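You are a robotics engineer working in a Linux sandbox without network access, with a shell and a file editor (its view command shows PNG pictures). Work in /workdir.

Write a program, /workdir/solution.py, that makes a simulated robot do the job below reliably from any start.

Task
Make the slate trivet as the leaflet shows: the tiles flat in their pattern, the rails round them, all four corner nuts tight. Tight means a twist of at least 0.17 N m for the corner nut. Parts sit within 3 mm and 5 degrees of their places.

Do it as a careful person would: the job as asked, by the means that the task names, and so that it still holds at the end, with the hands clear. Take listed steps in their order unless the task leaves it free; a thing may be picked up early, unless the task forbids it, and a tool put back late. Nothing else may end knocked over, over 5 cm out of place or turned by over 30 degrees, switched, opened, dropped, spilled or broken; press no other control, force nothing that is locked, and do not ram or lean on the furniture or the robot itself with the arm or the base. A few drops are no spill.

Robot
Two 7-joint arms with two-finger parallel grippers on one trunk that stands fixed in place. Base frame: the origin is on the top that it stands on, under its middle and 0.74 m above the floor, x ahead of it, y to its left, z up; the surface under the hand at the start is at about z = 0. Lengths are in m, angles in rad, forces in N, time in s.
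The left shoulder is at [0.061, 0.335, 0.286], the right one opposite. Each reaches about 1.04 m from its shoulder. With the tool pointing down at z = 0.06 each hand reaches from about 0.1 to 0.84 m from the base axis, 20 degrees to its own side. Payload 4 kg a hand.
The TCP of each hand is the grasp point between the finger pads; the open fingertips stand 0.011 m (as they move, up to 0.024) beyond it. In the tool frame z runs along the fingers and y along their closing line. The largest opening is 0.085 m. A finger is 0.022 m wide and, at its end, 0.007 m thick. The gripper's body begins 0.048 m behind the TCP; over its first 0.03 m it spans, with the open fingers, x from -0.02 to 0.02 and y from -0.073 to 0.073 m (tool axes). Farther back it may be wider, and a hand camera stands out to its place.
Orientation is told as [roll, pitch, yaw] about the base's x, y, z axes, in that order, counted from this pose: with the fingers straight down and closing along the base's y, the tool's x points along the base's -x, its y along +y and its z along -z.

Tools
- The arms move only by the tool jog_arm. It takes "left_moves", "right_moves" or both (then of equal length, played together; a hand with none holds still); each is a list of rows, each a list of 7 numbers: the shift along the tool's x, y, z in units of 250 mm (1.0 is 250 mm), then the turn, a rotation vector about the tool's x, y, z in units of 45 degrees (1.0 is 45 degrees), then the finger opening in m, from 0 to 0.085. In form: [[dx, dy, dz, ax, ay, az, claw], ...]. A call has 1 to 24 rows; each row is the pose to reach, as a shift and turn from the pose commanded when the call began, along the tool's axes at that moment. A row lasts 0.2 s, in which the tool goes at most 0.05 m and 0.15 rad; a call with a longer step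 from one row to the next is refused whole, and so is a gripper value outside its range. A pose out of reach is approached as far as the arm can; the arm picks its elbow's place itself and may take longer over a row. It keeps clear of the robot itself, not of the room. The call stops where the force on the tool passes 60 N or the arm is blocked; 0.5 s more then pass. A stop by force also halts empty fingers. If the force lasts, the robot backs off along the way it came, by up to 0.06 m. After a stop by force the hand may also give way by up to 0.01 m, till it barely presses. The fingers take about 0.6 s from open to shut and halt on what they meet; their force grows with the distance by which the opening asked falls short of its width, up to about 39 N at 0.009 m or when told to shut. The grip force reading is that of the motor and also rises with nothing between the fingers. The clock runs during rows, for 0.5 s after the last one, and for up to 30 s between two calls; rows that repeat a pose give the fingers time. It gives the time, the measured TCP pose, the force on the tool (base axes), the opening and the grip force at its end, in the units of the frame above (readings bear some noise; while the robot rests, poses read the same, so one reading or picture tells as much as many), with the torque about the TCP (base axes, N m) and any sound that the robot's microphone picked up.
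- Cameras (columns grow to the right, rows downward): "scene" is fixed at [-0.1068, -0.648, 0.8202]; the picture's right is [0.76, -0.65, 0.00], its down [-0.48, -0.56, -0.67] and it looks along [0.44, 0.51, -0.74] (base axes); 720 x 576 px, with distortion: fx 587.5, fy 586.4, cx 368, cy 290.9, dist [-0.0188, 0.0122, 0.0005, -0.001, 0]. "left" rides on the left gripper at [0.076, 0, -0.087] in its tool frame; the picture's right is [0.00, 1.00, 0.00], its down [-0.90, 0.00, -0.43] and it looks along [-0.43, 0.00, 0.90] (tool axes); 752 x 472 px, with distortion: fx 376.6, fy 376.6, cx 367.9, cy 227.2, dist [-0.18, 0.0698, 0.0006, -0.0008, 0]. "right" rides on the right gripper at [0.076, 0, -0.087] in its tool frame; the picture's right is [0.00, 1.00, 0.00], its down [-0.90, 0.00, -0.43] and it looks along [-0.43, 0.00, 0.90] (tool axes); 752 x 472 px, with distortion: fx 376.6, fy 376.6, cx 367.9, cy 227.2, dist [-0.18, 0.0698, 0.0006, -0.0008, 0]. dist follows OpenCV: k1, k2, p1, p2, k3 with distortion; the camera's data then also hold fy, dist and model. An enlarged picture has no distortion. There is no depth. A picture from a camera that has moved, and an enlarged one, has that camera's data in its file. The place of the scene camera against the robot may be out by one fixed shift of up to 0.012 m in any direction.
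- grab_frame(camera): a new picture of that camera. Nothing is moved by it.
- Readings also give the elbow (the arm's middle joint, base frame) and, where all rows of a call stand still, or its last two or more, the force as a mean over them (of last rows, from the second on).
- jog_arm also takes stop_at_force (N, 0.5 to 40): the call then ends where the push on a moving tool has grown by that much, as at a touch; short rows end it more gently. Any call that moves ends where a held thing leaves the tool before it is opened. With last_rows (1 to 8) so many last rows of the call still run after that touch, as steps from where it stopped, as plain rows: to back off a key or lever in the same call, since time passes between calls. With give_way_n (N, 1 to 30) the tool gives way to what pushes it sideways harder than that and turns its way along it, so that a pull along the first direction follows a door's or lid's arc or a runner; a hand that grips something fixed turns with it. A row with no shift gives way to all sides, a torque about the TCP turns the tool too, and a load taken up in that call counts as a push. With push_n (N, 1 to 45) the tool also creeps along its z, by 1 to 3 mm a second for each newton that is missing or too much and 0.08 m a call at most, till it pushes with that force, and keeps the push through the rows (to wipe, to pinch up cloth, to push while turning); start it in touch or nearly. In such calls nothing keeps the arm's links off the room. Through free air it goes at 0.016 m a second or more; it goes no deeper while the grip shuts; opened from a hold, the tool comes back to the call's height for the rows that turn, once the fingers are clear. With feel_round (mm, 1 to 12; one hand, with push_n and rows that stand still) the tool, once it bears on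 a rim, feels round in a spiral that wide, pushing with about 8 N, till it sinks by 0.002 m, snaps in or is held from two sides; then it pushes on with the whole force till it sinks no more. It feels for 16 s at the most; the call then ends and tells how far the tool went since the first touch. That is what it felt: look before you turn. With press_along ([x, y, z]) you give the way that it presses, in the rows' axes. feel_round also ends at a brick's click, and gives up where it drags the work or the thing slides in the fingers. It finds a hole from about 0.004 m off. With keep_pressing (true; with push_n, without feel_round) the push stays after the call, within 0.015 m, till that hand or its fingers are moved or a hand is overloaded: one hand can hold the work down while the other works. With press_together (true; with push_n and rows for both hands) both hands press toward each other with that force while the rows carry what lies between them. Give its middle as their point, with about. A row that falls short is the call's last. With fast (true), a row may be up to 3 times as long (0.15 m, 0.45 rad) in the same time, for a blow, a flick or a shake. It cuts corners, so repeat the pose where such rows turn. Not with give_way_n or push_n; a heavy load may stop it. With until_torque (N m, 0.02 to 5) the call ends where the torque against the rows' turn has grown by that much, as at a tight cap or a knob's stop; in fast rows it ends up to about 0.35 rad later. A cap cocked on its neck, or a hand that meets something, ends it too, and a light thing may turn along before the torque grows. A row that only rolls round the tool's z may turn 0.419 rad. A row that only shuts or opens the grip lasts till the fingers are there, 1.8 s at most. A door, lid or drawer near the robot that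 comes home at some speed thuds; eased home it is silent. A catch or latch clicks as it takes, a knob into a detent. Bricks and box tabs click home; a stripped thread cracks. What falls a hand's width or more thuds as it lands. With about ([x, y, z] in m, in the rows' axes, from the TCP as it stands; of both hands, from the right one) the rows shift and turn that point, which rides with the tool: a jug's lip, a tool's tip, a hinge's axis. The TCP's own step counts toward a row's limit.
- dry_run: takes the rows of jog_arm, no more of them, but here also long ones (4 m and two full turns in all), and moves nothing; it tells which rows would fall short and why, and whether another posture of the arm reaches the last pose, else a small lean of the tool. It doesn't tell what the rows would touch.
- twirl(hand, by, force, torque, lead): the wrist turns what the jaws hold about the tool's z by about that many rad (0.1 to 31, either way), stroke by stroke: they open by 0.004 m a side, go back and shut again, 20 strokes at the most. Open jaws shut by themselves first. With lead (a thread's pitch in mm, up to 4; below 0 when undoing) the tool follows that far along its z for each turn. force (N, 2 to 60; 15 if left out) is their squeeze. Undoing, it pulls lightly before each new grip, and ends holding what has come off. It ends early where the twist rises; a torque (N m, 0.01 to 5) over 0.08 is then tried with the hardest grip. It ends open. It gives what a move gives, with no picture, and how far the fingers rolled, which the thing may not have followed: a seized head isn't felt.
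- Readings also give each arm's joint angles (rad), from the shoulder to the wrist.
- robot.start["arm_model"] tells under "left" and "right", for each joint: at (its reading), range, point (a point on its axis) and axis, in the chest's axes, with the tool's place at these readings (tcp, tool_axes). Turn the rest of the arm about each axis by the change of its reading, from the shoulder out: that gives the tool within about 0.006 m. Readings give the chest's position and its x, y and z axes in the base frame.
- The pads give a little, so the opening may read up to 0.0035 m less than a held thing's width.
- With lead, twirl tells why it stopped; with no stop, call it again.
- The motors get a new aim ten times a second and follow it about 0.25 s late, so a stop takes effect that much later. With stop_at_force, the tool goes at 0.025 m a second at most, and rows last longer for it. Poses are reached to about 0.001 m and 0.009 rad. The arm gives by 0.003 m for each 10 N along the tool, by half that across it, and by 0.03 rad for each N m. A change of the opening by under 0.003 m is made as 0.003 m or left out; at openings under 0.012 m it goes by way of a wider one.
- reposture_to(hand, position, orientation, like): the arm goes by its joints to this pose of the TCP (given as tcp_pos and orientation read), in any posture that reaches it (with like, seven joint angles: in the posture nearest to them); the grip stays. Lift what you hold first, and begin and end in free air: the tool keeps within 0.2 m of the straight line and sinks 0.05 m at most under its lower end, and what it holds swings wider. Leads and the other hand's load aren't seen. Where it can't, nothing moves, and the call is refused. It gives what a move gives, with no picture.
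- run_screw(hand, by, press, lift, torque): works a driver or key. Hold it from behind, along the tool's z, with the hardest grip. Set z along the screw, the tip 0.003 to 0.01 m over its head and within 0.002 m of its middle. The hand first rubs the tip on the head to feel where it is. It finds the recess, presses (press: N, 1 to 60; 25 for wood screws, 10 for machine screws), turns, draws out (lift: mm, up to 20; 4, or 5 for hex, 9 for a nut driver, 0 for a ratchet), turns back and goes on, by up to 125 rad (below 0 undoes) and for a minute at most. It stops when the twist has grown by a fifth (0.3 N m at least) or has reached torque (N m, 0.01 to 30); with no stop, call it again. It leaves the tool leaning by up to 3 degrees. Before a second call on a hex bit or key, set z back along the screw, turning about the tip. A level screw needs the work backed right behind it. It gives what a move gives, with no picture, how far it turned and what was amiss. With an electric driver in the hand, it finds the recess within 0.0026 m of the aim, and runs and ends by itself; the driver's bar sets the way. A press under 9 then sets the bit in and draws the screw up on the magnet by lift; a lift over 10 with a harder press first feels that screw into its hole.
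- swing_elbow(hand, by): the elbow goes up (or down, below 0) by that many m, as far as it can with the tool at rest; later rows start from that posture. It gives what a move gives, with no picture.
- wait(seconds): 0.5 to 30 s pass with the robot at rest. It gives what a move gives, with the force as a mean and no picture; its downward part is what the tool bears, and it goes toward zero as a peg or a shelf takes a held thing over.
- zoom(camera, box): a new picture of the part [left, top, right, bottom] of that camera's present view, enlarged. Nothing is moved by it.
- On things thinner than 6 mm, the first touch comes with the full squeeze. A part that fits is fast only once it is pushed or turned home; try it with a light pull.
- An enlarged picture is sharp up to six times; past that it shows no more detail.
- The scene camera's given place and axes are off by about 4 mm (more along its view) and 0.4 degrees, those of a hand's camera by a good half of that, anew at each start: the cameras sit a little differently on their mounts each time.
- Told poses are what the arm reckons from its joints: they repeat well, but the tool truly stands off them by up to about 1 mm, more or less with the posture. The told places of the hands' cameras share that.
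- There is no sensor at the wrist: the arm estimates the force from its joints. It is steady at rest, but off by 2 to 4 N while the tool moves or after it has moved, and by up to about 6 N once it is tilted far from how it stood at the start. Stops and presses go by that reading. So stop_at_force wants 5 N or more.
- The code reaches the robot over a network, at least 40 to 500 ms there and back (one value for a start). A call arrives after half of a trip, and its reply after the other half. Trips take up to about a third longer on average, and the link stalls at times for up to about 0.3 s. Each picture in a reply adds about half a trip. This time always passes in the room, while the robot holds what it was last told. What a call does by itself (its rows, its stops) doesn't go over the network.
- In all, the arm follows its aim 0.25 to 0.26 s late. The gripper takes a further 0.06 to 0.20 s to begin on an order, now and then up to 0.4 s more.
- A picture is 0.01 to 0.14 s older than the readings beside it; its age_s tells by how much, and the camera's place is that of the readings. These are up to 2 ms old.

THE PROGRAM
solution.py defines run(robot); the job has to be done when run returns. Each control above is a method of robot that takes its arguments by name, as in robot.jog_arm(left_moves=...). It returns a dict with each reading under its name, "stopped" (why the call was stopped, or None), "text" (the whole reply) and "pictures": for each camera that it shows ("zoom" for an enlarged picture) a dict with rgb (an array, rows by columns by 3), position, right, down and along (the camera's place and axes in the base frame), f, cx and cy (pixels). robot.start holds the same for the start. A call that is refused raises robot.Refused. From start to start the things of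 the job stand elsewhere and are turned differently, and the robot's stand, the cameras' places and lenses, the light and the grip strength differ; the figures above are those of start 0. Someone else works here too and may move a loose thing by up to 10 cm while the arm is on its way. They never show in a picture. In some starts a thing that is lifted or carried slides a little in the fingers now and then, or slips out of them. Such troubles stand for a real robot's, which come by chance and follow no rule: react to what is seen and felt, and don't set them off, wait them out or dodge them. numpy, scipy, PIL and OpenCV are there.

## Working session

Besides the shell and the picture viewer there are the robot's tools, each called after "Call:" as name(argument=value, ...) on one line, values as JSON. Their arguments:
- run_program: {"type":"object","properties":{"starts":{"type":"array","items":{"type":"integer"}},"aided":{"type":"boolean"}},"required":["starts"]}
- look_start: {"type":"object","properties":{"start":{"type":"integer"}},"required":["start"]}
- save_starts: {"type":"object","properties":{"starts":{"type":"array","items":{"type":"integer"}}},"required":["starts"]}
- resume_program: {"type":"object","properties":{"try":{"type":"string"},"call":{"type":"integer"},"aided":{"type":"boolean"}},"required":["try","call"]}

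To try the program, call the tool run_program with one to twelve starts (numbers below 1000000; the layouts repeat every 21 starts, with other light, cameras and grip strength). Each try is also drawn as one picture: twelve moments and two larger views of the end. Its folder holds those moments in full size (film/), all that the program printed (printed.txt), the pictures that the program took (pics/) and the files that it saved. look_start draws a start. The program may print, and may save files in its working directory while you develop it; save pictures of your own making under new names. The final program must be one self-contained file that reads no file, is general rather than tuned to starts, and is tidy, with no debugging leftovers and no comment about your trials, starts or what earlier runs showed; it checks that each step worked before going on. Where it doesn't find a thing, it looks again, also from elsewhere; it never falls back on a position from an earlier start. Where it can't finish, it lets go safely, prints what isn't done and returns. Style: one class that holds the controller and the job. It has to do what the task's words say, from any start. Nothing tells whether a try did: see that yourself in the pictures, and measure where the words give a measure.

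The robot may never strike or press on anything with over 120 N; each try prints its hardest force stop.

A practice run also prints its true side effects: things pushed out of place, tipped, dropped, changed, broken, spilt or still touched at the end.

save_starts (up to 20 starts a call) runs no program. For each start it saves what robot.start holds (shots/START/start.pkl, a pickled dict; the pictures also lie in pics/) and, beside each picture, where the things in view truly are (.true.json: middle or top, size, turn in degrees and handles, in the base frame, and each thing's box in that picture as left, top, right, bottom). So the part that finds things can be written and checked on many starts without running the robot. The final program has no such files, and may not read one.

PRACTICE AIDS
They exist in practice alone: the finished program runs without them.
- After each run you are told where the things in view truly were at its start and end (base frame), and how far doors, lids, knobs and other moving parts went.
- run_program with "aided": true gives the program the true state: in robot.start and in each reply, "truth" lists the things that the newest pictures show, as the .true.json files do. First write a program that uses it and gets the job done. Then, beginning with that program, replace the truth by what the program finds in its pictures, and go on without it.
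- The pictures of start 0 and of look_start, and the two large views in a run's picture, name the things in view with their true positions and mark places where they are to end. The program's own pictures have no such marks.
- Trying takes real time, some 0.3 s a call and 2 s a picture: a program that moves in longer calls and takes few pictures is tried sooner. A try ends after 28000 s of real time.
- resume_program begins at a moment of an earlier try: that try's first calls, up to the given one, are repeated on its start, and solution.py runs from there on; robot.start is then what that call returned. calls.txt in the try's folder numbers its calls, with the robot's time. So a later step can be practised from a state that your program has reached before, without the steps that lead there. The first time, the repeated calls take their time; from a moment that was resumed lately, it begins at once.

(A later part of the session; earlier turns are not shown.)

```bash
cd /workdir; cat src/c_find.py src/d_arm.py
```

```text
# ---------------------------------------------------------------- finding things

# Lowest and highest tones of each thing against the bare table.
COLOURS = {name: np.array(ranges).T for name, ranges in {
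    "table": [(-0.5, 0.25), (-0.08, 0.1), (-0.05, 0.05)],
    "board": [(-0.65, -0.1), (0.36, 0.68), (0.12, 0.28)],
    "long rail": [(-1.6, -0.3), (0.25, 0.95), (0.22, 0.65)],
    "short rail": [(-1.6, -0.3), (0.25, 0.95), (0.22, 0.65)],
    "orange tile": [(-0.85, -0.25), (0.55, 1.1), (0.29, 0.52)],
    "green tile": [(-1.2, -0.15), (-0.2, 0.05), (-0.35, -0.11)],
    "beige tile": [(-0.6, 0.05), (0.14, 0.31), (0.02, 0.13)],
    "grey tile": [(-0.62, -0.2), (-0.18, -0.045), (-0.05, 0.03)],
    "black tile": [(-2.2, -0.72), (-0.15, 0.08), (-0.05, 0.07)],
    "nut": [(-1.7, 0.5), (0.3, 1.5), (-0.05, 0.38)],
}.items()}


def likeness(name, tones):
    low, high = COLOURS[name]
    return np.clip(np.minimum(tones - low, high - tones) / (0.2, 0.065, 0.05) + 1, 0, 1).min(-1)


def table_tint(view):
    """The tones of the bare table: the least warm of the bright colours in the picture."""
    tones = view.tones[::4, ::4][view.blocked[::4, ::4] == 0]
    tones = tones[tones[:, 0] > np.percentile(tones[:, 0], 95) - 0.4]
    return np.median(tones[np.abs(tones[:, 1] - np.percentile(tones[:, 1], 15)) < 0.08], 0)


def lighting(tones):
    """How bright the bare table would be where the table or the board shows these tones."""
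    return tones[..., 0] + 0.35 * np.clip(tones[..., 1] / 0.5, 0, 1)


def chart(view, z, middle, radius, cell):
    """A picture laid out on the level z as seen from straight above, in tones against the table."""
    steps = np.arange(-radius, radius, cell)
    points = np.dstack(np.meshgrid(middle[0] + steps, middle[1] + steps, [z]))
    pixels = project(view, points)
    seen = in_sight(view, pixels) & (unit(view.frame[:3, 3] - points)[..., 2] > 0.3)
    tones = sample(cv2.GaussianBlur(view.tones, (0, 0), 0.8), pixels) - view.tint.astype(np.float32)
    window = np.ones((2 * int(0.04 / cell) + 1,) * 2, np.uint8)
    light = cv2.dilate(np.where(seen, lighting(tones), -9).astype(np.float32), window)
    light = cv2.erode(np.where(seen, light, 9).astype(np.float32), window)
    bare = (seen & (np.abs(tones[..., 1]) < 0.1) & (tones[..., 0] > light - 0.1)).astype(np.float32)
    size = (int(0.12 / cell),) * 2
    tones[..., 1:] -= cv2.blur(tones[..., 1:] * bare[..., None], size) / (cv2.blur(bare, size)[..., None] + 0.05)
    tones[..., 0] -= np.maximum(light, -1.0)
    return Item(points=points, tones=tones, seen=seen, cell=cell)


def best_places(plan, evidence, model, period, band, least):
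    """Poses, best first, where the evidence fills a model's outline and is lacking round it."""
    size = np.linalg.norm(model.outline, axis=1).max()
    steps = np.arange(-int((size + band) / plan.cell) - 1, int((size + band) / plan.cell) + 2) * plan.cell
    grid, column = np.dstack(np.meshgrid(steps, steps, [0.0])), prism(model.outline, -1, 1)
    yaws = np.linspace(0, period, max(1, int(period * size / (0.7 * band))), endpoint=False)
    best, best_yaw = np.full(evidence.shape, -1.0, np.float32), np.zeros(evidence.shape)
    for yaw in yaws:
        distance = outside(placed(column, pose(yaw=yaw)), grid)
        inner, outer = distance < -0.15 * band, (distance > 0.3 * band) & (distance < 1.2 * band)
        kernel = (inner / inner.sum() - outer / outer.sum()).astype(np.float32)
        score = cv2.filter2D(evidence.astype(np.float32), -1, kernel, borderType=cv2.BORDER_CONSTANT)
        best_yaw[score > best] = yaw
        best = np.maximum(best, score)
    peaks = np.argwhere((best > least) & (best >= ndimage.maximum_filter(best, int(0.025 / plan.cell))))
    peaks = sorted(map(tuple, peaks), key=lambda peak: -best[peak])
    return [pose(*plan.points[peak][:2], 0, best_yaw[peak]) for peak in peaks[:8]]


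def colour_fit(view, name, frame):
    """How well a part's top has its colour, how far that runs on past a side, and how bare its surroundings are."""
    model = KINDS[name].shape
    outline, normals = model.outline, model.body.normals[:-2, :2]
    middles = (outline + np.roll(outline, -1, 0)) / 2

    def tones_at(points, z):
        pixels = project(view, carry(frame, np.c_[points, np.full(len(points), z)]))
        return sample(view.tones, pixels[None])[0] - view.tint, in_sight(view, pixels)

    ring, seen = tones_at(np.vstack([p + d * normals for p in (outline, middles) for d in (0.014, 0.024)]), 0)
    top, shown = tones_at(np.vstack([f * p for p in (outline, middles) for f in (0.45, 0.6, 0.75)]), model.top)
    if seen.sum() < 4 or shown.sum() < 4:
        return 0.0, 1.0, 0.0
    white = np.array([np.percentile(lighting(ring[seen]), 70), 0, 0])
    bare = np.maximum(likeness("table", ring[seen] - white), likeness("board", ring[seen] - white))
    beyond = [tones_at(middles + 0.008 * normals, z) for z in (0, model.top)]
    spill = np.min([likeness(name, tones - white) * visible for tones, visible in beyond], 0)
    return likeness(name, top[shown] - white).mean(), spill.max(), bare.mean() * (white[0] > -0.9)


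def hue_fit(view, name, frame):
    """How much of a part's top has its hue, however bright it is."""
    model = KINDS[name].shape
    ring = np.vstack([model.outline, (model.outline + np.roll(model.outline, -1, 0)) / 2])
    points = np.vstack([np.c_[share * ring, np.full(len(ring), model.top)] for share in (0.45, 0.6, 0.75)])
    pixels = project(view, carry(frame, points))
    tones = sample(view.tones, pixels[None])[0][in_sight(view, pixels)] - view.tint
    tones[:, 0] = COLOURS[name][:, 0].mean()
    return likeness(name, tones).mean() if len(tones) else 0.0


def find_parts(view, names, middle, radius, level=0.0, blockers=()):
    """The parts of these kinds that lie on a level within a square round the middle."""
    plan, found = chart(view, level + 0.008, middle, radius, 0.002), []
    for name in names:
        kind = KINDS[name]
        size = np.abs(kind.shape.outline).max()
        slack = (0.003, 0.003, 0.0005, 0, 0, min(0.08, 0.002 / size) if kind.period else 0)
        for guess in best_places(plan, likeness(name, plan.tones) * plan.seen, kind.shape, kind.period, 0.009, 0.42):
            result = fit(view, kind.shape, raised(guess, level), slack, blockers)
            match, spill, bare = colour_fit(view, name, result.frame)
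            merit = result.share * result.whole * match * min(1.0, bare / 0.8) * (1 - 0.5 * spill)
            if result.share > 0.65 and result.whole > 0.85 and merit > 0.5:
                found.append(Item(name=name, frame=levelled(result.frame, level), merit=merit, size=size))
    kept = []
    for part in sorted(found, key=lambda part: -part.merit - 3 * part.size):
        if not any(overlap(part, other) for other in kept):
            kept.append(part)
    return kept


def apart(part, other):
    return np.linalg.norm(part.frame[:2, 3] - other.frame[:2, 3])


def overlap(part, other):
    """Whether the middle of one of two parts lies within the other."""
    return any(outside(placed(prism(KINDS[a.name].shape.outline, -1, 1), levelled(a.frame)), b.frame[:3, 3]) < 0.003
               for a, b in ((part, other), (other, part)))


def fit_together(views, model, guess, slack, mounting):
    """Fit a thing that stands on the table to several pictures: its place and how many edges bear it out.

    The model's pose is the place times its mounting.
    """
    spread = np.array([0.01, 0.01, 0.05])
    fits = [(view, fit(view, model, guess @ mounting, slack)) for view in views]
    fits = [(view, result) for view, result in fits if result.share > 0.45]

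    def moved(change):
        return guess @ pose(change[0], change[1], 0, change[2])

    def misfit(change):
        rows = [view.trust * misses(view, result, moved(change) @ mounting) for view, result in fits]
        return np.concatenate(rows + [change / spread])

    change = least_squares(misfit, np.zeros(3), x_scale=spread, loss="soft_l1").x
    return moved(change), sum(view.trust * result.share ** 2 * result.seen for view, result in fits)


def find_board(views):
    """The pose of the bare board; None if it isn't seen."""
    plans = [chart(view, BOARD_HEIGHT, (0.35, 0), 0.6, 0.004) for view in views]
    weights = [plan.seen * view.trust for plan, view in zip(plans, views)]
    evidence = sum((2 * likeness("board", plan.tones) - 1) * weight for plan, weight in zip(plans, weights))
    found = [fit_together(views, BOARD, guess, (0.007, 0.007, 0, 0, 0, 0.04), pose(z=BOARD_HEIGHT))
             for guess in best_places(plans[0], evidence / (sum(weights) + 0.05), BOARD, np.pi, 0.014, 0.6)]
    place, support = max(found, key=lambda pair: pair[1], default=(None, 0))
    return raised(place, BOARD_HEIGHT) if support > 25 else None


def drawing_score(views, stances):
    """For each x, y and yaw of the leaflet, how many drawings on white paper are seen where they should be."""
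    cell = [(0, 0), (0.02, 0.01), (-0.02, 0.01), (0.02, -0.01), (-0.02, -0.01),
            (0.058, -0.02), (-0.058, -0.02), (0.058, 0.005), (-0.058, 0.005)]
    right, back, up = carry(PAGE_MOUNTING, [(x + dx, y + dy, 0) for x, y in PAGE_DRAWINGS for dx, dy in cell]).T
    x, y, yaw = stances.T[:, :, None]
    points = np.stack([x + right * np.cos(yaw) - back * np.sin(yaw), y + right * np.sin(yaw) + back * np.cos(yaw),
                       up + 0 * x], -1)
    total = 0
    for view in views:
        pixels = project(view, points).reshape(len(stances), -1, len(cell), 2)
        seen, tones = in_sight(view, pixels), sample(view.tones, pixels) - view.tint
        white = tones[..., 0] - 1.5 * np.abs(tones[..., 1])
        paper = np.where(seen[..., 5:], white[..., 5:], 1).min(2)
        ink = (np.clip((paper[..., None] - white[..., :5]) / 0.25 - 0.4, -0.5, 1) * seen[..., :5]).mean(2)
        total = total + (np.where(paper > -0.9, ink, -0.3) * seen[..., 5:].mean(2) ** 0.5).sum(1)
    return total


def find_leaflet(views, board):
    """The middle of the leaflet's foot (y toward its back) along a side of the board; None if it isn't seen."""
    dice = np.random.default_rng(0)
    along, back, turn = dice.uniform((-0.25, 0.09, -0.35), (0.25, 0.28, 0.35), (16000, 3)).T
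    side = dice.choice([-1, 1], len(along))
    feet = carry(board, np.c_[along, back * side, 0 * along])
    stances = np.c_[feet[:, :2], heading(board) + turn + np.pi * (side < 0)]
    for spread in np.outer((1, 1, 0.5, 0.25), (0.01, 0.01, 0.04)):
        stances = stances[np.argsort(-drawing_score(views, stances))[:100]]
        stances = np.vstack([stances, stances.repeat(20, 0) + dice.normal(size=(2000, 3)) * spread])
    scores = drawing_score(views, stances)
    if scores.max() < 4:
        return None
    x, y, yaw = stances[scores.argmax()]
    return fit_together(views, PAGE, pose(x, y, 0, yaw), (0.007, 0.003, 0.006, 0.008, 0.025, 0.012), PAGE_MOUNTING)[0]


def find_wall(views, leaflet):
    """The foot of the wall behind the leaflet (y into it), where the bright table ends; None if it isn't seen."""
    turns, depths = np.arange(-0.25, 0.25, 0.008), np.arange(0.12, 0.5, 0.004)
    grid = np.dstack(np.meshgrid(np.arange(-0.7, 0.7, 0.008), depths, [0.0]))
    scores = np.zeros((len(turns), len(depths) - 4))
    for view, (k, turn) in itertools.product(views, enumerate(turns)):
        pixels = project(view, carry(leaflet @ pose(yaw=turn), grid))
        tones, seen = sample(view.tones, pixels) - view.tint, in_sight(view, pixels)
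        drop = tones[:-4, :, 0] - np.minimum(tones[3:-1, :, 0], tones[4:, :, 0])
        table = (np.abs(tones[:-4, :, 1]) < 0.15) & (tones[:-4, :, 0] > -1.0)
        scores[k] += (np.clip(drop / 0.25 - 0.6, -0.6, 1) * table * seen[:-4] * seen[4:]).sum(1)
    k, row = np.unravel_index(scores.argmax(), scores.shape)
    return leaflet @ pose(yaw=turns[k]) @ pose(y=depths[row + 2]) if scores.max() > 15 else None
# ---------------------------------------------------------------- the arms
#
# A station tells a tool's pose as its arm sees it: bearing and distance of the wrist from the shoulder, height of
# the TCP, roll (0 with the camera on the far side), lean outward and lean sideways.

BEARING, REACH, HEIGHT, ROLL, OUTWARD, SIDEWAYS = range(6)
EASY_POSTURE = np.array([0, 0.55, 0, 1.6, 0, np.pi - 2.15, 0])
JOINT_MARGINS = np.array([[0.1, 0.1, 0.1, 0.25, 0.1, 0.1, 0.1], [0.1, 0.1, 0.1, 0.02, 0.1, 0.1, 0.1]])


def make_arm(hand, start):
    model, chest = start["arm_model"][hand], np.array(start["chest position"], float)
    axes, points, tool = unit(np.array(model["axis"])), np.array(model["point"]), pose(*model["tcp"])
    tool[:3, :3] = Rotation.from_matrix(np.transpose(model["tool_axes"])).as_matrix()
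    return Item(hand=hand, chest=chest, axes=axes, points=points, zero=np.array(model["at"]), tool=tool,
                limits=np.transpose(model["range"]) + JOINT_MARGINS * [[1], [-1]], sign=np.sign(axes[0, 2]),
                shoulder=chest + (*points[0, :2], points[1, 2]), claw=WIDE_OPEN, load=None, mishaps=[],
                mount=np.eye(4), tint=None)


def kinematics(arm, angles):
    """For stacks of joint angles: a point on each joint's axis, the axes, and the tool's pose."""
    turn, shift, points, axes = np.tile(np.eye(3), (*angles.shape[:-1], 1, 1)), arm.chest, [], []
    for axis, point, by in zip(arm.axes, arm.points, np.moveaxis(angles - arm.zero, -1, 0)[..., None, None]):
        points.append(turn @ point + shift)
        axes.append(turn @ axis)
        cross = np.array([[0, -axis[2], axis[1]], [axis[2], 0, -axis[0]], [-axis[1], axis[0], 0]])
        turn = turn @ (np.eye(3) + np.sin(by) * cross + (1 - np.cos(by)) * (cross @ cross))
        shift = points[-1] - turn @ point
    return np.stack(points, -2), np.stack(axes, -2), stacked(turn, shift) @ arm.tool


def stacked(turns, shifts):
    frames = np.tile(np.eye(4), (*shifts.shape[:-1], 1, 1))
    frames[..., :3, :3], frames[..., :3, 3] = turns, shifts
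    return frames


def shortfall(tools, goals):
    """The shifts and (small) turns that are missing from tools to goals."""
    turns = np.cross(tools[..., :3, :3], goals[..., :3, :3], axis=-2).sum(-1) / 2
    return np.concatenate([goals[..., :3, 3] - tools[..., :3, 3], turns], -1)


def follow(arm, angles, path):
    """The joint angles along a path of tool poses: the arm moves its joints as little as it can."""
    out = []
    for goals in path:
        for _ in range(2):
            points, axes, tools = kinematics(arm, angles)
            rates = np.concatenate([np.cross(axes, tools[..., None, :3, 3] - points), axes], -1)
            pull = np.linalg.solve(rates.swapaxes(-1, -2) @ rates + 1e-5 * np.eye(6), shortfall(tools, goals)[..., None])
            angles = angles + np.clip((rates @ pull)[..., 0], -0.5, 0.5)
        out.append(angles)
    return np.array(out)


def reaches(arm, angles, goals, spare=0.0):
    """Whether these joint angles reach the goals and keep this far within their limits."""
    missed = np.abs(shortfall(kinematics(arm, angles)[2], goals)).max(-1)
    return (missed < 0.003) & ((angles > arm.limits[0] + spare) & (angles < arm.limits[1] - spare)).all(-1)


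def about_vertical(angles):
    return Rotation.from_rotvec(np.outer(angles, UP))


def tools_at(arm, stations):
    bearing, reach, height, roll, outward, sideways = stations.reshape(-1, 6).T
    lean = Rotation.from_rotvec(np.c_[sideways, -outward, 0 * roll])
    turns = (about_vertical(bearing) * lean * about_vertical(np.pi + roll)).as_matrix() @ TOOL_DOWN[:3, :3]
    wrists = arm.shoulder[:2] + reach[:, None] * np.c_[np.cos(bearing), np.sin(bearing)]
    return stacked(turns, np.c_[wrists + HAND_LENGTH * turns[:, :2, 2], height]).reshape(*stations.shape[:-1], 4, 4)


def stations_of(arm, tools):
    flat = tools.reshape(-1, 4, 4)
    wrists = flat[:, :3, 3] - HAND_LENGTH * flat[:, :3, 2] - arm.shoulder
    bearing = np.arctan2(wrists[:, 1], wrists[:, 0])
    local = about_vertical(-bearing).as_matrix() @ flat[:, :3, :3]
    lean = unit(np.cross(DOWN, local[:, :, 2])) * np.arccos(np.clip(-local[:, 2:, 2], -1, 1))
    upright = Rotation.from_rotvec(-lean).as_matrix() @ local
    return np.c_[bearing, np.hypot(*wrists[:, :2].T), flat[:, 2, 3], np.arctan2(upright[:, 1, 0], upright[:, 0, 0]),
                 -lean[:, 1], lean[:, 0]].reshape(*tools.shape[:-2], 6)


def postures(arm, stations):
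    """The joint angles with which an arm, its elbow up at first, arrives at these stations."""
    angles = EASY_POSTURE + np.outer(stations[:, BEARING], np.eye(7)[0] * arm.sign)
    steps = np.linspace(stations_of(arm, kinematics(arm, angles)[2]), stations, 8)[[1, 2, 3, 4, 5, 6, 7, 7]]
    return follow(arm, angles, tools_at(arm, steps))[-1]


def leg(arm, start, end):
    """The stations, a row apart, on the straight way from one station to another."""
    probe = tools_at(arm, np.linspace(start, end, 25))
    steps = shortfall(probe[:-1], probe[1:])
    rows = 24 * max(np.linalg.norm(steps[:, :3], axis=1).max() / ROW_SHIFT,
                    np.linalg.norm(steps[:, 3:], axis=1).max() / ROW_TURN)
    return np.linspace(start, end, int(np.ceil(rows - 0.01)) + 1)[1:]


def way_length(starts, ends):
    """About how many seconds the tool takes between stations."""
    return np.abs((ends - starts) * (2.5, 5, 5, 1.5, 1.5, 1.5)).max(-1)


def beads(a, b, count, radius):
    """Balls (x, y, z, radius) strung from a to b; a and b may be stacks of points."""
    a, b = np.asarray(a, float)[..., None, :], np.asarray(b, float)[..., None, :]
    centres = a + (b - a) * np.linspace(0, 1, count)[:, None]
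    return np.concatenate([centres, np.full((*centres.shape[:-1], 1), radius)], -1)


def hand_balls(opening):
    """Balls that cover a gripper and its camera, in tool axes."""
    tip, side = tip_length(opening), opening / 2
    pairs = [(0.006, side + 0.004, tip - 0.005, 0.006), (-0.006, side + 0.004, tip - 0.005, 0.006),
             (0, side + 0.006, tip - 0.022, 0.012), (0, side + 0.016, tip - 0.052, 0.018),
             (0, 0.044 + 0.25 * side, -0.066, 0.020), (0, 0.02, -0.07, 0.026),
             (0.082, 0.014, -0.098, 0.02), (0.082, 0.036, -0.098, 0.018), (0.055, 0.028, -0.15, 0.024)]
    single = [(0, 0, -0.1, 0.044), (-0.036, 0, -0.1, 0.018)] + [(0, 0, -z, 0.048) for z in (0.14, 0.18, 0.22, 0.26)]
    return np.array(single + [(x, sign * y, z, radius) for x, y, z, radius in pairs for sign in (1, -1)])


def load_balls(name, grip):
    """Balls along the outline of a held part, in tool axes."""
    model = KINDS[name].shape
    ring = np.c_[model.outline, np.full(len(model.outline), model.top / 2)][::1 if KINDS[name].period else 6]
    points = np.vstack([np.linspace(a, b, 1 + int(np.linalg.norm(b - a) / 0.03), endpoint=False)
                        for a, b in zip(ring, np.roll(ring, -1, 0))])
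    return np.c_[carry(inverse(grip), points), np.full(len(points), model.top / 2)]


def arm_balls(arm, angles, local):
    """Balls that cover an arm at stacks of joint angles, together with balls given in tool axes."""
    points, _, tools = kinematics(arm, angles)
    centres = local[:, :3] @ tools[..., :3, :3].swapaxes(-1, -2) + tools[..., None, :3, 3]
    hand = np.concatenate([centres, np.broadcast_to(local[:, 3:], (*centres.shape[:-1], 1))], -1)
    shoulder, elbow, wrist = np.moveaxis(points[..., [1, 3, 5], :], -2, 0)
    return np.concatenate([beads(shoulder, elbow, 8, 0.058)[..., 3:, :], beads(elbow, wrist, 7, 0.054)[..., 1:, :], hand], -2)


def stand_balls(shoulders):
    """Balls that cover the columns of the arms and the mast between them."""
    columns = [beads(shoulder * (1, 1, 0), shoulder, 8, 0.054) for shoulder in shoulders]
    mast = [beads((0, 0, 0.01), (0, 0, 0.05), 2, 0.056), beads((0.04, 0, 0.095), (-0.1, 0, 0.095), 5, 0.036),
            beads((0.02, 0, 0.1), (-0.17, 0, 0.85), 22, 0.03)]
    return np.vstack(columns + mast)


def ball_gaps(balls, others):
    """How far each ball of a stack is from the nearest of the other balls."""
    nearest = (cdist(balls[..., :3].reshape(-1, 3), others[:, :3]) - others[:, 3]).min(1)
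    return nearest.reshape(balls.shape[:-1]) - balls[..., 3]


def lowest(balls):
    return (balls[..., 2] - balls[..., 3]).min(-1)
```

```bash
cd /workdir; sed -n 1,450p src/e_job.py
```

```text
# ---------------------------------------------------------------- the controller and the job

LOOK_HEIGHT, SURVEY_HEIGHT, PRESS_DEPTH, NUT_TORQUE = 0.07, 0.28, 0.0016, 0.2
TABLE = prism(rectangle(-3, 3, -3, 3), -1, 0)


class TrivetMaker:
    """Finds the kit on the table and puts it together in the leaflet's order.

    Whatever goes wrong on the way raises RuntimeError; the job then takes stock and goes on from what it sees.
    """

    def __init__(self, robot):
        self.robot, self.readings = robot, dict(robot.start)
        self.arms = [make_arm(hand, robot.start) for hand in HANDS]
        self.stand = stand_balls([arm.shoulder for arm in self.arms])
        self.steps = leaflet_steps()
        self.seats = [seat for step in self.steps for seat in step]
        self.board = self.leaflet = self.wall = self.active = self.lost = None
        self.board_in_doubt = False
        self.loose, self.table_points = [], [arm.shoulder[:2] for arm in self.arms]
        self.dice = np.random.default_rng(0)
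        for arm in self.arms:
            arm.aim = self.tool(arm)

    def say(self, text):
        print(f"{self.readings['clock']:7.1f} s  {text}")

    # ------------------------------------------------------------ controls

    def call(self, control, **arguments):
        reply = getattr(self.robot, control)(**arguments)
        self.readings.update(reply)
        return reply

    def read(self, arm, name):
        return np.array(self.readings[f"{arm.hand}_{name}"], float)

    def tool(self, arm):
        turn = Rotation.from_euler("xyz", self.read(arm, "orientation")).as_matrix()
        return stacked(turn, self.read(arm, "tcp_pos")) @ TOOL_DOWN

    def station(self, arm):
        station, wrist = stations_of(arm, self.tool(arm)), arm.sign * self.read(arm, "joint angles")[6]
        station[ROLL] = wrist + wrap(station[ROLL] - wrist)
        return station

    def other(self, arm):
        return self.arms[arm is self.arms[0]]

    def reckon(self, arm):
        """Keep track of the pose last commanded, from which rows count; the tool stands within a small step of it."""
        error = unscrew(inverse(arm.aim) @ self.tool(arm))
        arm.aim = arm.aim @ screw(error * np.where(np.abs(error) > np.repeat([0.001, 0.009], 3), 1, 0.25))

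    def jog(self, arm, rows, **options):
        """Play rows of shifts, turns and openings; tells whether the hand stopped at a touch."""
        moves = np.round(np.array(rows) / [*ROW_UNITS, 1], 6).tolist()
        stopped = self.call("jog_arm", **{f"{arm.hand}_moves": moves}, **options)["stopped"]
        arm.aim = arm.aim @ screw(rows[-1][:6])
        self.reckon(arm)
        self.feel_load(arm)
        if stopped and not options:
            arm.mishaps.append(self.station(arm))
            raise RuntimeError(f"the {arm.hand} hand was stopped: {stopped}")
        return bool(stopped)

    def feel_load(self, arm):
        if arm.load and self.read(arm, "opening") < KINDS[arm.load.name].width - 0.006:
            self.lost = Item(name=arm.load.name, frame=self.tool(arm) @ inverse(arm.load.grip))
            arm.load = None
            raise RuntimeError(f"the {self.lost.name} slipped out of the {arm.hand} hand")

    def play(self, arm, path, **options):
        """Go through tool poses; tells whether the hand stopped at a touch."""
        for first in range(0, len(path), MOST_ROWS):
            back, poses = inverse(arm.aim), path[first:first + MOST_ROWS]
            if self.jog(arm, [[*unscrew(back @ frame), arm.claw] for frame in poses], **options):
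                return True
            if np.abs(shortfall(self.tool(arm), poses[-1]) / np.repeat([0.012, 0.04], 3)).max() > 1:
                arm.mishaps.append(stations_of(arm, poses[-1]))
                raise RuntimeError(f"the {arm.hand} hand fell short of its aim")
        return False

    def line(self, start, goal, step=ROW_SHIFT):
        change = unscrew(inverse(start) @ goal)
        count = 1 + int(max(np.linalg.norm(change[:3]) / step, np.linalg.norm(change[3:]) / ROW_TURN))
        return [start @ screw(change * k / count) for k in range(1, count + 1)]

    def move(self, arm, goal):
        self.play(arm, self.line(arm.aim, goal))

    def lift(self, arm, by):
        self.move(arm, raised(arm.aim, by))

    def lower(self, arm, height, force=8):
        """Go straight down slowly till the TCP is at this height; tells whether something was touched on the way."""
        return self.play(arm, self.line(arm.aim, raised(arm.aim, height - arm.aim[2, 3]), 0.005), stop_at_force=force)

    def settle(self, arm, goal, within, turned):
        """Go to a pose near by. The arm moves in small steps, so it comes at the pose anew till the readings agree."""
        self.move(arm, goal)
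        for _ in range(5):
            missing = shortfall(self.tool(arm), goal)
            if np.hypot(*missing[:2]) < within and abs(missing[5]) < turned:
                break
            side = self.dice.uniform(0, TURN)
            self.play(arm, [pose(0.003 * np.cos(side), 0.003 * np.sin(side), 0.002) @ goal @ pose(yaw=0.03), goal])

    def set_claw(self, arm, opening):
        arm.claw = min(WIDE_OPEN, float(opening))
        self.jog(arm, [[0, 0, 0, 0, 0, 0, arm.claw]])

    # ------------------------------------------------------------ getting about

    def cover(self, arm):
        """Balls that cover the hand and what it holds, in tool axes."""
        hand = hand_balls(min(WIDE_OPEN, max(arm.claw, self.read(arm, "opening"))))
        return np.vstack([hand, load_balls(arm.load.name, arm.load.grip)]) if arm.load else hand

    def balls(self, arm):
        return arm_balls(arm, self.read(arm, "joint angles"), self.cover(arm))

    def clearance(self, balls, others=None):
        """How far each set of balls stays from the leaflet, the wall, the stand and other balls."""
        room = [outside(placed(solid, frame), balls[..., :3]) - balls[..., 3]
                for solid, frame in ((LEAFLET, self.leaflet), (WALL, self.wall))]
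        room += [ball_gaps(balls, self.stand) - 0.008]
        room += [] if others is None else [ball_gaps(balls, others) - 0.02]
        return np.min(room, 0).min(-1)

    def effort(self, arm, tools, opening):
        """How awkward each of a stack of tool poses is for an arm; infinite where it can't take the pose."""
        flat = tools.reshape(-1, 4, 4)
        stations, costs = stations_of(arm, flat), np.full(len(flat), np.inf)
        near = (np.abs(stations[:, REACH] - 0.45) < 0.28) & (np.abs(stations[:, ROLL]) < 3.0)
        if near.any():
            stations = stations[near]
            angles = postures(arm, stations)
            balls = arm_balls(arm, angles, hand_balls(min(opening, WIDE_OPEN)))
            room, bulk = self.clearance(balls), balls[:, balls[0, :, 3] > 0.015]
            studs = np.c_[carry(self.board, [stud.corners[8:].mean(0) for stud in STUDS]), np.zeros(4)]
            good = reaches(arm, angles, flat[near], 0.025) & (room > 0.005)
            good &= (lowest(bulk) > 0.018) & (ball_gaps(bulk, studs).min(-1) > 0.003)
            excess = np.c_[0.04 - room, np.hypot(*stations[:, OUTWARD:].T), np.abs(stations[:, ROLL]) - 2.2,
                           0.8 - angles[:, 3], angles[:, 3] - 2.3, 0.2 - angles[:, 5]]
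            cost = excess.clip(0) @ (200, 10, 4, 6, 12, 4)
            for mishap in arm.mishaps:
                cost += 8 * (way_length(mishap, stations) < 0.4)
            costs[near] = np.where(good, cost, np.inf)
        return costs.reshape(tools.shape[:-2])

    def approach_cost(self, arm, tools):
        return way_length(self.station(arm), stations_of(arm, tools)) + 5 * (arm is not self.active)

    def route(self, arm, end, others=None):
        """Tool poses that lead to a station clear of everything, and the balls that they sweep; None if there are none."""
        local, start, angles = self.cover(arm), self.station(arm), self.read(arm, "joint angles")
        lifted = np.array([start, end])
        for station, tool in zip(lifted, tools_at(arm, lifted)):
            station[HEIGHT] += max(0, TRAVEL_HEIGHT - (carry(tool, local[:, :3])[:, 2] - local[:, 3]).min())
        for attempt in range(120):
            mix = np.sort(self.dice.uniform(-0.3, 1.3, (2, 6)), 0).clip(0, 1) if attempt > 3 else np.outer((0.2, 0.8), np.ones(6))
            vias = lifted[0] + mix * (lifted[1] - lifted[0])
            vias[:, HEIGHT] += (0, 0.04, 0.1, 0.2)[attempt % 4]
            vias += self.dice.normal(size=(2, 6)) * (0.3, 0.1, 0, 0.6, 0.15, 0.15) * min(1, max(0, attempt - 3) / 30)
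            corners = [start, lifted[0], *(vias if attempt else []), lifted[1], end]
            legs = [leg(arm, a, b) for a, b in zip(corners, corners[1:])]
            path = tools_at(arm, np.vstack([start, *legs]))
            joints = follow(arm, angles, path)
            balls = arm_balls(arm, joints, local)
            room, aloft = self.clearance(balls, others), balls[len(legs[0]):len(path) - len(legs[-1])]
            if (reaches(arm, joints, path, -0.01)[1:].all() and lowest(aloft).min() > TRAVEL_HEIGHT - 0.006
                    and room[-1] > 0 and room.min() > min(0.025, room[0], room[-1]) - 0.003):
                return Item(path=path[1:], balls=balls)
        return None

    def travel(self, arm, goal, opening=None):
        """Take a hand to a tool pose anywhere, with the other arm out of its way."""
        self.active, arm.claw = arm, arm.claw if opening is None else min(WIDE_OPEN, opening)
        if not arm.load:
            self.straighten(arm)
        route = self.route(arm, stations_of(arm, goal))
        if route is None:
            arm.mishaps.append(stations_of(arm, goal))
            raise RuntimeError(f"the {arm.hand} hand has no clear way")
        self.make_way(self.other(arm), route.balls.reshape(-1, 4))
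        self.play(arm, route.path)

    def make_way(self, arm, swept):
        """Park an idle arm clear of the balls that the other will sweep."""
        if ball_gaps(self.balls(arm), swept).min() > 0.05:
            return
        self.straighten(arm)
        here = self.station(arm)
        parks = np.array([(bearing, reach, height, np.clip(here[ROLL], -2, 2), 0, 0) for bearing in np.arange(-1.5, 1.6, 0.25)
                          for reach in (0.28, 0.4) for height in (0.15, 0.27, 0.38)])
        balls = arm_balls(arm, postures(arm, parks), self.cover(arm))
        room, over_board = ball_gaps(balls, swept).min(-1), ball_gaps(balls, np.c_[self.board[None, :3, 3], 0.2]).min(-1)
        cost = self.effort(arm, tools_at(arm, parks), WIDE_OPEN) + way_length(here, parks)
        cost += 60 * (0.2 - room).clip(0) + 20 * (0.2 - over_board).clip(0) + np.where(room > 0.025, 0, np.inf)
        for index in np.argsort(cost)[:min(4, np.isfinite(cost).sum())]:
            if room[index] < ball_gaps(self.balls(arm), swept).min() + 0.01:
                return
            route = self.route(arm, parks[index], self.balls(self.other(arm)))
            if route:
                self.play(arm, route.path)
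                return
        raise RuntimeError(f"the {arm.hand} arm can't get out of the way")

    def straighten(self, arm, allowed=0.55):
        """Bring an empty arm back to its elbow-up posture if it has strayed from that."""
        if np.abs(postures(arm, self.station(arm)[None])[0] - self.read(arm, "joint angles")).max() < allowed:
            return
        if self.station(arm)[HEIGHT] < 0.13:
            self.lift(arm, 0.14 - self.station(arm)[HEIGHT])
        here, angles = self.station(arm), self.read(arm, "joint angles")
        ends = here + self.dice.normal(size=(150, 6)) * (0.3, 0.08, 0.05, 0.3, 0, 0)
        ends = ends.clip((-1.5, 0.3, 0.16, -2.6, 0, 0), (1.5, 0.62, 0.38, 2.6, 0, 0))
        goals = postures(arm, ends)
        balls = arm_balls(arm, np.linspace(angles, goals, 20), self.cover(arm))
        room = self.clearance(balls, self.balls(self.other(arm)))
        good = (room.min(0) > np.minimum(0.02, room[0] - 0.003)) & (lowest(balls).min(0) > TRAVEL_HEIGHT)
        cost = np.abs(goals - angles).max(1) + 30 * (0.06 - room.min(0)).clip(0) + np.where(good, 0, np.inf)
        cost += self.effort(arm, tools_at(arm, ends), WIDE_OPEN) / 5
        if np.isfinite(cost.min()):
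            tool = tools_at(arm, ends[cost.argmin()])
            self.call("reposture_to", hand=arm.hand, position=tool[:3, 3].tolist(), like=goals[cost.argmin()].tolist(),
                      orientation=Rotation.from_matrix((tool @ TOOL_DOWN)[:3, :3]).as_euler("xyz").tolist())
            self.reckon(arm)

    # ------------------------------------------------------------ looking

    def view_of(self, picture, arm=None):
        """A picture of an arm's camera, or of the scene camera, with what the robot itself hides marked."""
        view = make_view(picture)
        view.told, view.trust = view.frame, 1.0 if arm else 0.15
        block_balls(view, np.vstack([self.balls(other) for other in self.arms if other is not arm]))
        if arm:
            view.frame = view.told @ arm.mount
            block_fingers(view, self.tool(arm), min(WIDE_OPEN, self.read(arm, "opening")))
        view.tint = table_tint(view)
        if arm:
            arm.tint = view.tint if arm.tint is None else arm.tint
            view.tint[1:] = arm.tint[1:]
        return view

    def look(self, arm):
        return self.view_of(self.call("grab_frame", camera=arm.hand)["pictures"][arm.hand], arm)

    def laid_parts(self):
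        return [seat for seat in self.seats if seat.laid is not None]

    def assembly(self):
        """The board with all that has been laid on it, as one model."""
        model = joined([(BOARD, np.eye(4))] + [(KINDS[seat.name].shape, seat.laid) for seat in self.laid_parts()])
        model.solids += STUDS
        return model

    def clutter(self, but=None):
        """The solids of everything on the table but one part."""
        return ([body(part.name, part.frame) for part in self.loose if part is not but]
                + [body(seat.name, self.board @ seat.laid) for seat in self.laid_parts() if seat is not but]
                + [placed(solid, self.board) for solid in [BOARD.body, *STUDS]])

    def on_board(self, part):
        return outside(prism(BOARD.outline, -1, 1), carry(inverse(self.board), part.frame[:3, 3])) < 0

    def wanted(self, name):
        """How many parts of a kind must be lying about."""
        return (sum(seat.name == name and seat.laid is None for seat in self.seats)
                - sum(arm.load.name == name for arm in self.arms if arm.load))

    def known(self, name):
        return [part for part in self.loose if part.name == name]

    def forget(self, *parts):
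        self.loose = [other for other in self.loose if not any(other is part for part in parts)]

    def locate_board(self, view, blockers=(), guesses=None):
        """Measure the board anew; what lies on it goes along."""
        model, snug, results = self.assembly(), (0.0015, 0.0015, 0.001, 0.003, 0.003, 0.008), []
        blockers = [*blockers, placed(LEAFLET, self.leaflet)]
        for guess in guesses or [levelled(self.board, BOARD_HEIGHT)]:
            results.append(fit(view, model, guess, snug, blockers))
            if results[-1].share < 0.6:
                rough = fit(view, model, guess, (0.008, 0.008, 0, 0, 0, 0.05), blockers)
                results.append(fit(view, model, rough.frame, snug, blockers))
        best = max(results, key=lambda result: result.share * (result.seen > 30))
        self.board_in_doubt = best.share < 0.55 or best.seen <= 30
        if self.board_in_doubt:
            raise RuntimeError("the board isn't where it was")
        for part in filter(self.on_board, self.loose):
            part.frame = best.frame @ inverse(self.board) @ part.frame
        self.board = best.frame

    def spot(self, view, part, guesses=()):
        """Measure a part where it is thought to lie; tells whether it is there."""
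        sort, blockers, results = KINDS[part.name], self.clutter(part), []
        lever = np.abs(sort.shape.outline).max() if sort.period else np.inf
        for reach, guess in itertools.product((0.0015, 0.005), [part.frame, *guesses]):
            result = fit(view, sort.shape, guess, (reach, reach, 0.0003, 0, 0, 0.6 * reach / lever), blockers)
            results.append((result.share * (result.whole > 0.3) * (hue_fit(view, part.name, result.frame) > 0.4), result.frame))
            if results[-1][0] > 0.85:
                break
        share, frame = max(results, key=lambda result: result[0])
        if share > 0.62:
            part.frame, part.distance = frame, np.linalg.norm(frame[:3, 3] - view.frame[:3, 3])
        return share > 0.62

    def notice(self, view, middle, radius):
        """Note the parts that a picture shows lying on the table round a point."""
        view = Item(**{**vars(view), "blocked": view.blocked.copy()})
        block_balls(view, self.stand)
        block_out(view, placed(LEAFLET, self.leaflet).corners, 2)
        block_out(view, carry(self.board, prism(BOARD.outline, -0.012, 0).corners))
        found = find_parts(view, [name for name in KINDS if self.wanted(name)], middle, radius)
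        found = [part for part in found if outside(placed(WALL, self.wall), part.frame[:3, 3]) > 0 and not self.on_board(part)]
        for part in found:
            part.distance = np.linalg.norm(part.frame[:3, 3] - view.frame[:3, 3])
            self.table_points.append(part.frame[:2, 3])
            same = next((old for old in self.known(part.name) if apart(old, part) < 0.015), None)
            if same is None:
                self.forget(*[old for old in self.loose if overlap(old, part)])
                unseen = [old for old in self.known(part.name) if all(apart(old, new) > 0.015 for new in found)]
                if unseen and len(self.known(part.name)) >= self.wanted(part.name):
                    self.forget(min(unseen, key=lambda old: apart(old, part)))
                self.loose.append(part)
            elif part.distance < same.distance or apart(same, part) > 0.003:
                same.frame, same.distance = nearest_turn(part.name, part.frame, same.frame), part.distance

    def lookouts(self, cells, height):
        """Poses from which a hand can survey the table, each with the cells that it would see."""
        stations = np.array([(bearing, reach, height, roll, 0, 0) for bearing in np.arange(-1.6, 1.7, 0.32)
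                             for reach in (0.3, 0.43, 0.56, 0.68) for roll in (-2.3, -1.2, 0, 1.2, 2.3)])
        out = []
        for arm in self.arms:
            tools, view = tools_at(arm, stations), arm.blank
            for tool, cost in zip(tools, self.effort(arm, tools, WIDE_OPEN)):
                if np.isfinite(cost) and np.linalg.norm(tool[:2, 3] - self.board[:2, 3]) < 0.6:
                    seen = self.shows(Item(**{**vars(view), "frame": tool @ view.frame}), cells)
                    out.append(Item(arm=arm, tool=tool, cost=cost, seen=seen))
        return out

    def shows(self, view, cells):
        eye = view.frame[:3, 3]
        return (in_sight(view, project(view, cells), 25) & (unit(eye - cells)[:, 2] > 0.6)
                & ~hides(placed(LEAFLET, self.leaflet), cells, eye))

    def survey(self, names, around, spread, most_views, height=SURVEY_HEIGHT):
        """Look over the table, most of all round a point, till all parts of these kinds are known."""
        cells = level_grid(0.75, 0.03) + self.board[:3, 3] * (1, 1, 0)
        cells = cells[(outside(placed(WALL, self.wall), cells) > 0.01) & (cells[:, 0] > -0.06)]
        weights = np.exp(-(np.linalg.norm(cells[:, :2] - around, axis=1) / spread) ** 4) + 0.003
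        lookouts = self.lookouts(cells, height)
        for _ in range(min(most_views, len(lookouts))):
            if all(len(self.known(name)) >= self.wanted(name) for name in names):
                return
            gains = [weights @ out.seen / (10 + out.cost + self.approach_cost(out.arm, out.tool)) for out in lookouts]
            best = lookouts.pop(int(np.argmax(gains * self.dice.uniform(0.9, 1, len(gains)))))
            self.travel(best.arm, best.tool, WIDE_OPEN)
            view = self.look(best.arm)
            self.notice(view, view.frame[:2, 3] + 0.12 * view.frame[:2, 2], 1.7 * height)
            block_balls(view, self.stand)
            weights[self.shows(view, cells)] *= 0.25

    # ------------------------------------------------------------ getting to know the place

    def find_room(self):
        """Find the board, the leaflet and the wall."""
        pictures = self.robot.start["pictures"]
        views = [self.view_of(pictures[arm.hand], arm) for arm in self.arms]
        for arm, view in zip(self.arms, views):
            arm.blank = Item(frame=inverse(self.tool(arm)) @ view.frame, blocked=0 * view.blocked, focal=view.focal,
                             centre=view.centre, dist=view.dist)
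            block_fingers(arm.blank, np.eye(4), WIDE_OPEN)
        views.append(self.view_of(pictures["scene"]))
        for attempt in range(4):
            for view in views:
                block_balls(view, self.stand)
            self.board = find_board(views)
            self.leaflet = None if self.board is None else find_leaflet(views, self.board)
            if self.leaflet is not None:
                break
            if attempt == 3:
                raise RuntimeError("the board and its leaflet can't be found")
            for arm in self.arms:
                self.move(arm, raised(self.tool(arm), 0.02) @ pose(yaw=0.7 * np.sign(self.station(arm)[ROLL])))
                views.append(self.look(arm))
        for view in views:
            block_out(view, placed(LEAFLET, self.leaflet).corners, 4)
        self.wall = find_wall(views, self.leaflet)
        if self.wall is None:
            self.wall = self.leaflet @ pose(y=STAND_DEPTH)
        self.table_points += list(carry(self.board, BOARD.body.corners)[:, :2])

    def calibrate(self, arm):
        """Find how a hand's camera truly sits, from the lines on the board seen from several sides."""
        tools = np.array([[pose(*self.board[:2, 3], z, yaw) @ pose(x=0.15 * z) @ TOOL_DOWN for z in (0.1, 0.17)]
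                          for yaw in np.arange(0, TURN, TURN / 24)])
        costs, rolls = self.effort(arm, tools, WIDE_OPEN).max(1), stations_of(arm, tools[:, 0])[:, ROLL]
        order = [k for k in np.argsort(-rolls * np.sign(self.station(arm)[ROLL])) if costs[k] < costs.min() + 3]
        if not order:
            raise RuntimeError(f"the {arm.hand} hand can't get over the board")
        seen = []
        for count, k in enumerate(np.linspace(0, len(order) - 1, 4).round().astype(int)):
            self.travel(arm, tools[order[k], 1 - count % 2], WIDE_OPEN)
            view = self.look(arm)
            result = fit(view, BOARD, levelled(self.board, BOARD_HEIGHT), (0.005, 0.005, 0.003, 0.01, 0.01, 0.02))
            self.board_in_doubt = result.share < 0.5
            if self.board_in_doubt:
                raise RuntimeError("the board isn't where it was")
            result.good &= result.edges[:, 13] == LINE
            seen.append((view, result))
        spread, start = np.r_[np.repeat([0.003, 0.006], 3), 0.01, 0.01, 0.05], levelled(self.board, BOARD_HEIGHT)

        def misfit(change):
            for view, _ in seen:
                view.frame = view.told @ screw(change[:6])
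            board = start @ pose(change[6], change[7], 0, change[8])
            return np.concatenate([misses(view, result, board) for view, result in seen] + [change / spread])

        solution = least_squares(misfit, np.zeros(9), x_scale=spread, loss="soft_l1")
        if np.percentile(np.abs(misfit(solution.x)), 90) > 1.0:
            raise RuntimeError(f"the views of the {arm.hand} camera disagree")
        arm.mount, self.board = screw(solution.x[:6]), start @ pose(*solution.x[6:8], 0, solution.x[8])
        for view, _ in seen:
            self.notice(view, self.board[:2, 3], 0.3)
        return [view for view, _ in seen]

    def find_board_again(self):
        """Look for the board round where it was, from well above."""
        arm = next((arm for arm in self.arms if arm.load), None)
        tools = np.array([pose(*self.board[:2, 3], 0.24, yaw) @ pose(x=0.04) @ TOOL_DOWN for yaw in np.arange(0, TURN, 0.4)])
        arm, tool = self.easiest([arm] if arm else self.arms, tools[None], WIDE_OPEN, 3)
        self.travel(arm, tools[tool], None if arm.load else WIDE_OPEN)
        view = self.look(arm)
        plan = chart(view, BOARD_HEIGHT, self.board[:2, 3], 0.32, 0.004)
        evidence = np.where(plan.seen, 1 - likeness("table", plan.tones), 0.5)
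        guesses = [raised(guess, BOARD_HEIGHT) for guess in best_places(plan, evidence, BOARD, np.pi, 0.014, 0.25)[:3]]
        guesses = [nearest_turn("long rail", guess, self.board) for guess in guesses] + [levelled(self.board, BOARD_HEIGHT)]
        self.locate_board(view, self.load_solids(arm), guesses)

    # ------------------------------------------------------------ planning

    def easiest(self, arms, tools, opening, whim=0.0):
        """The arm, and the index along the stack's second axis, for which all tool poses along its first are easiest."""
        costs = np.array([self.effort(arm, tools, opening).max(0) + self.approach_cost(arm, tools[0]) for arm in arms])
        if not np.isfinite(costs.min()):
            raise RuntimeError("no hand can get there")
```

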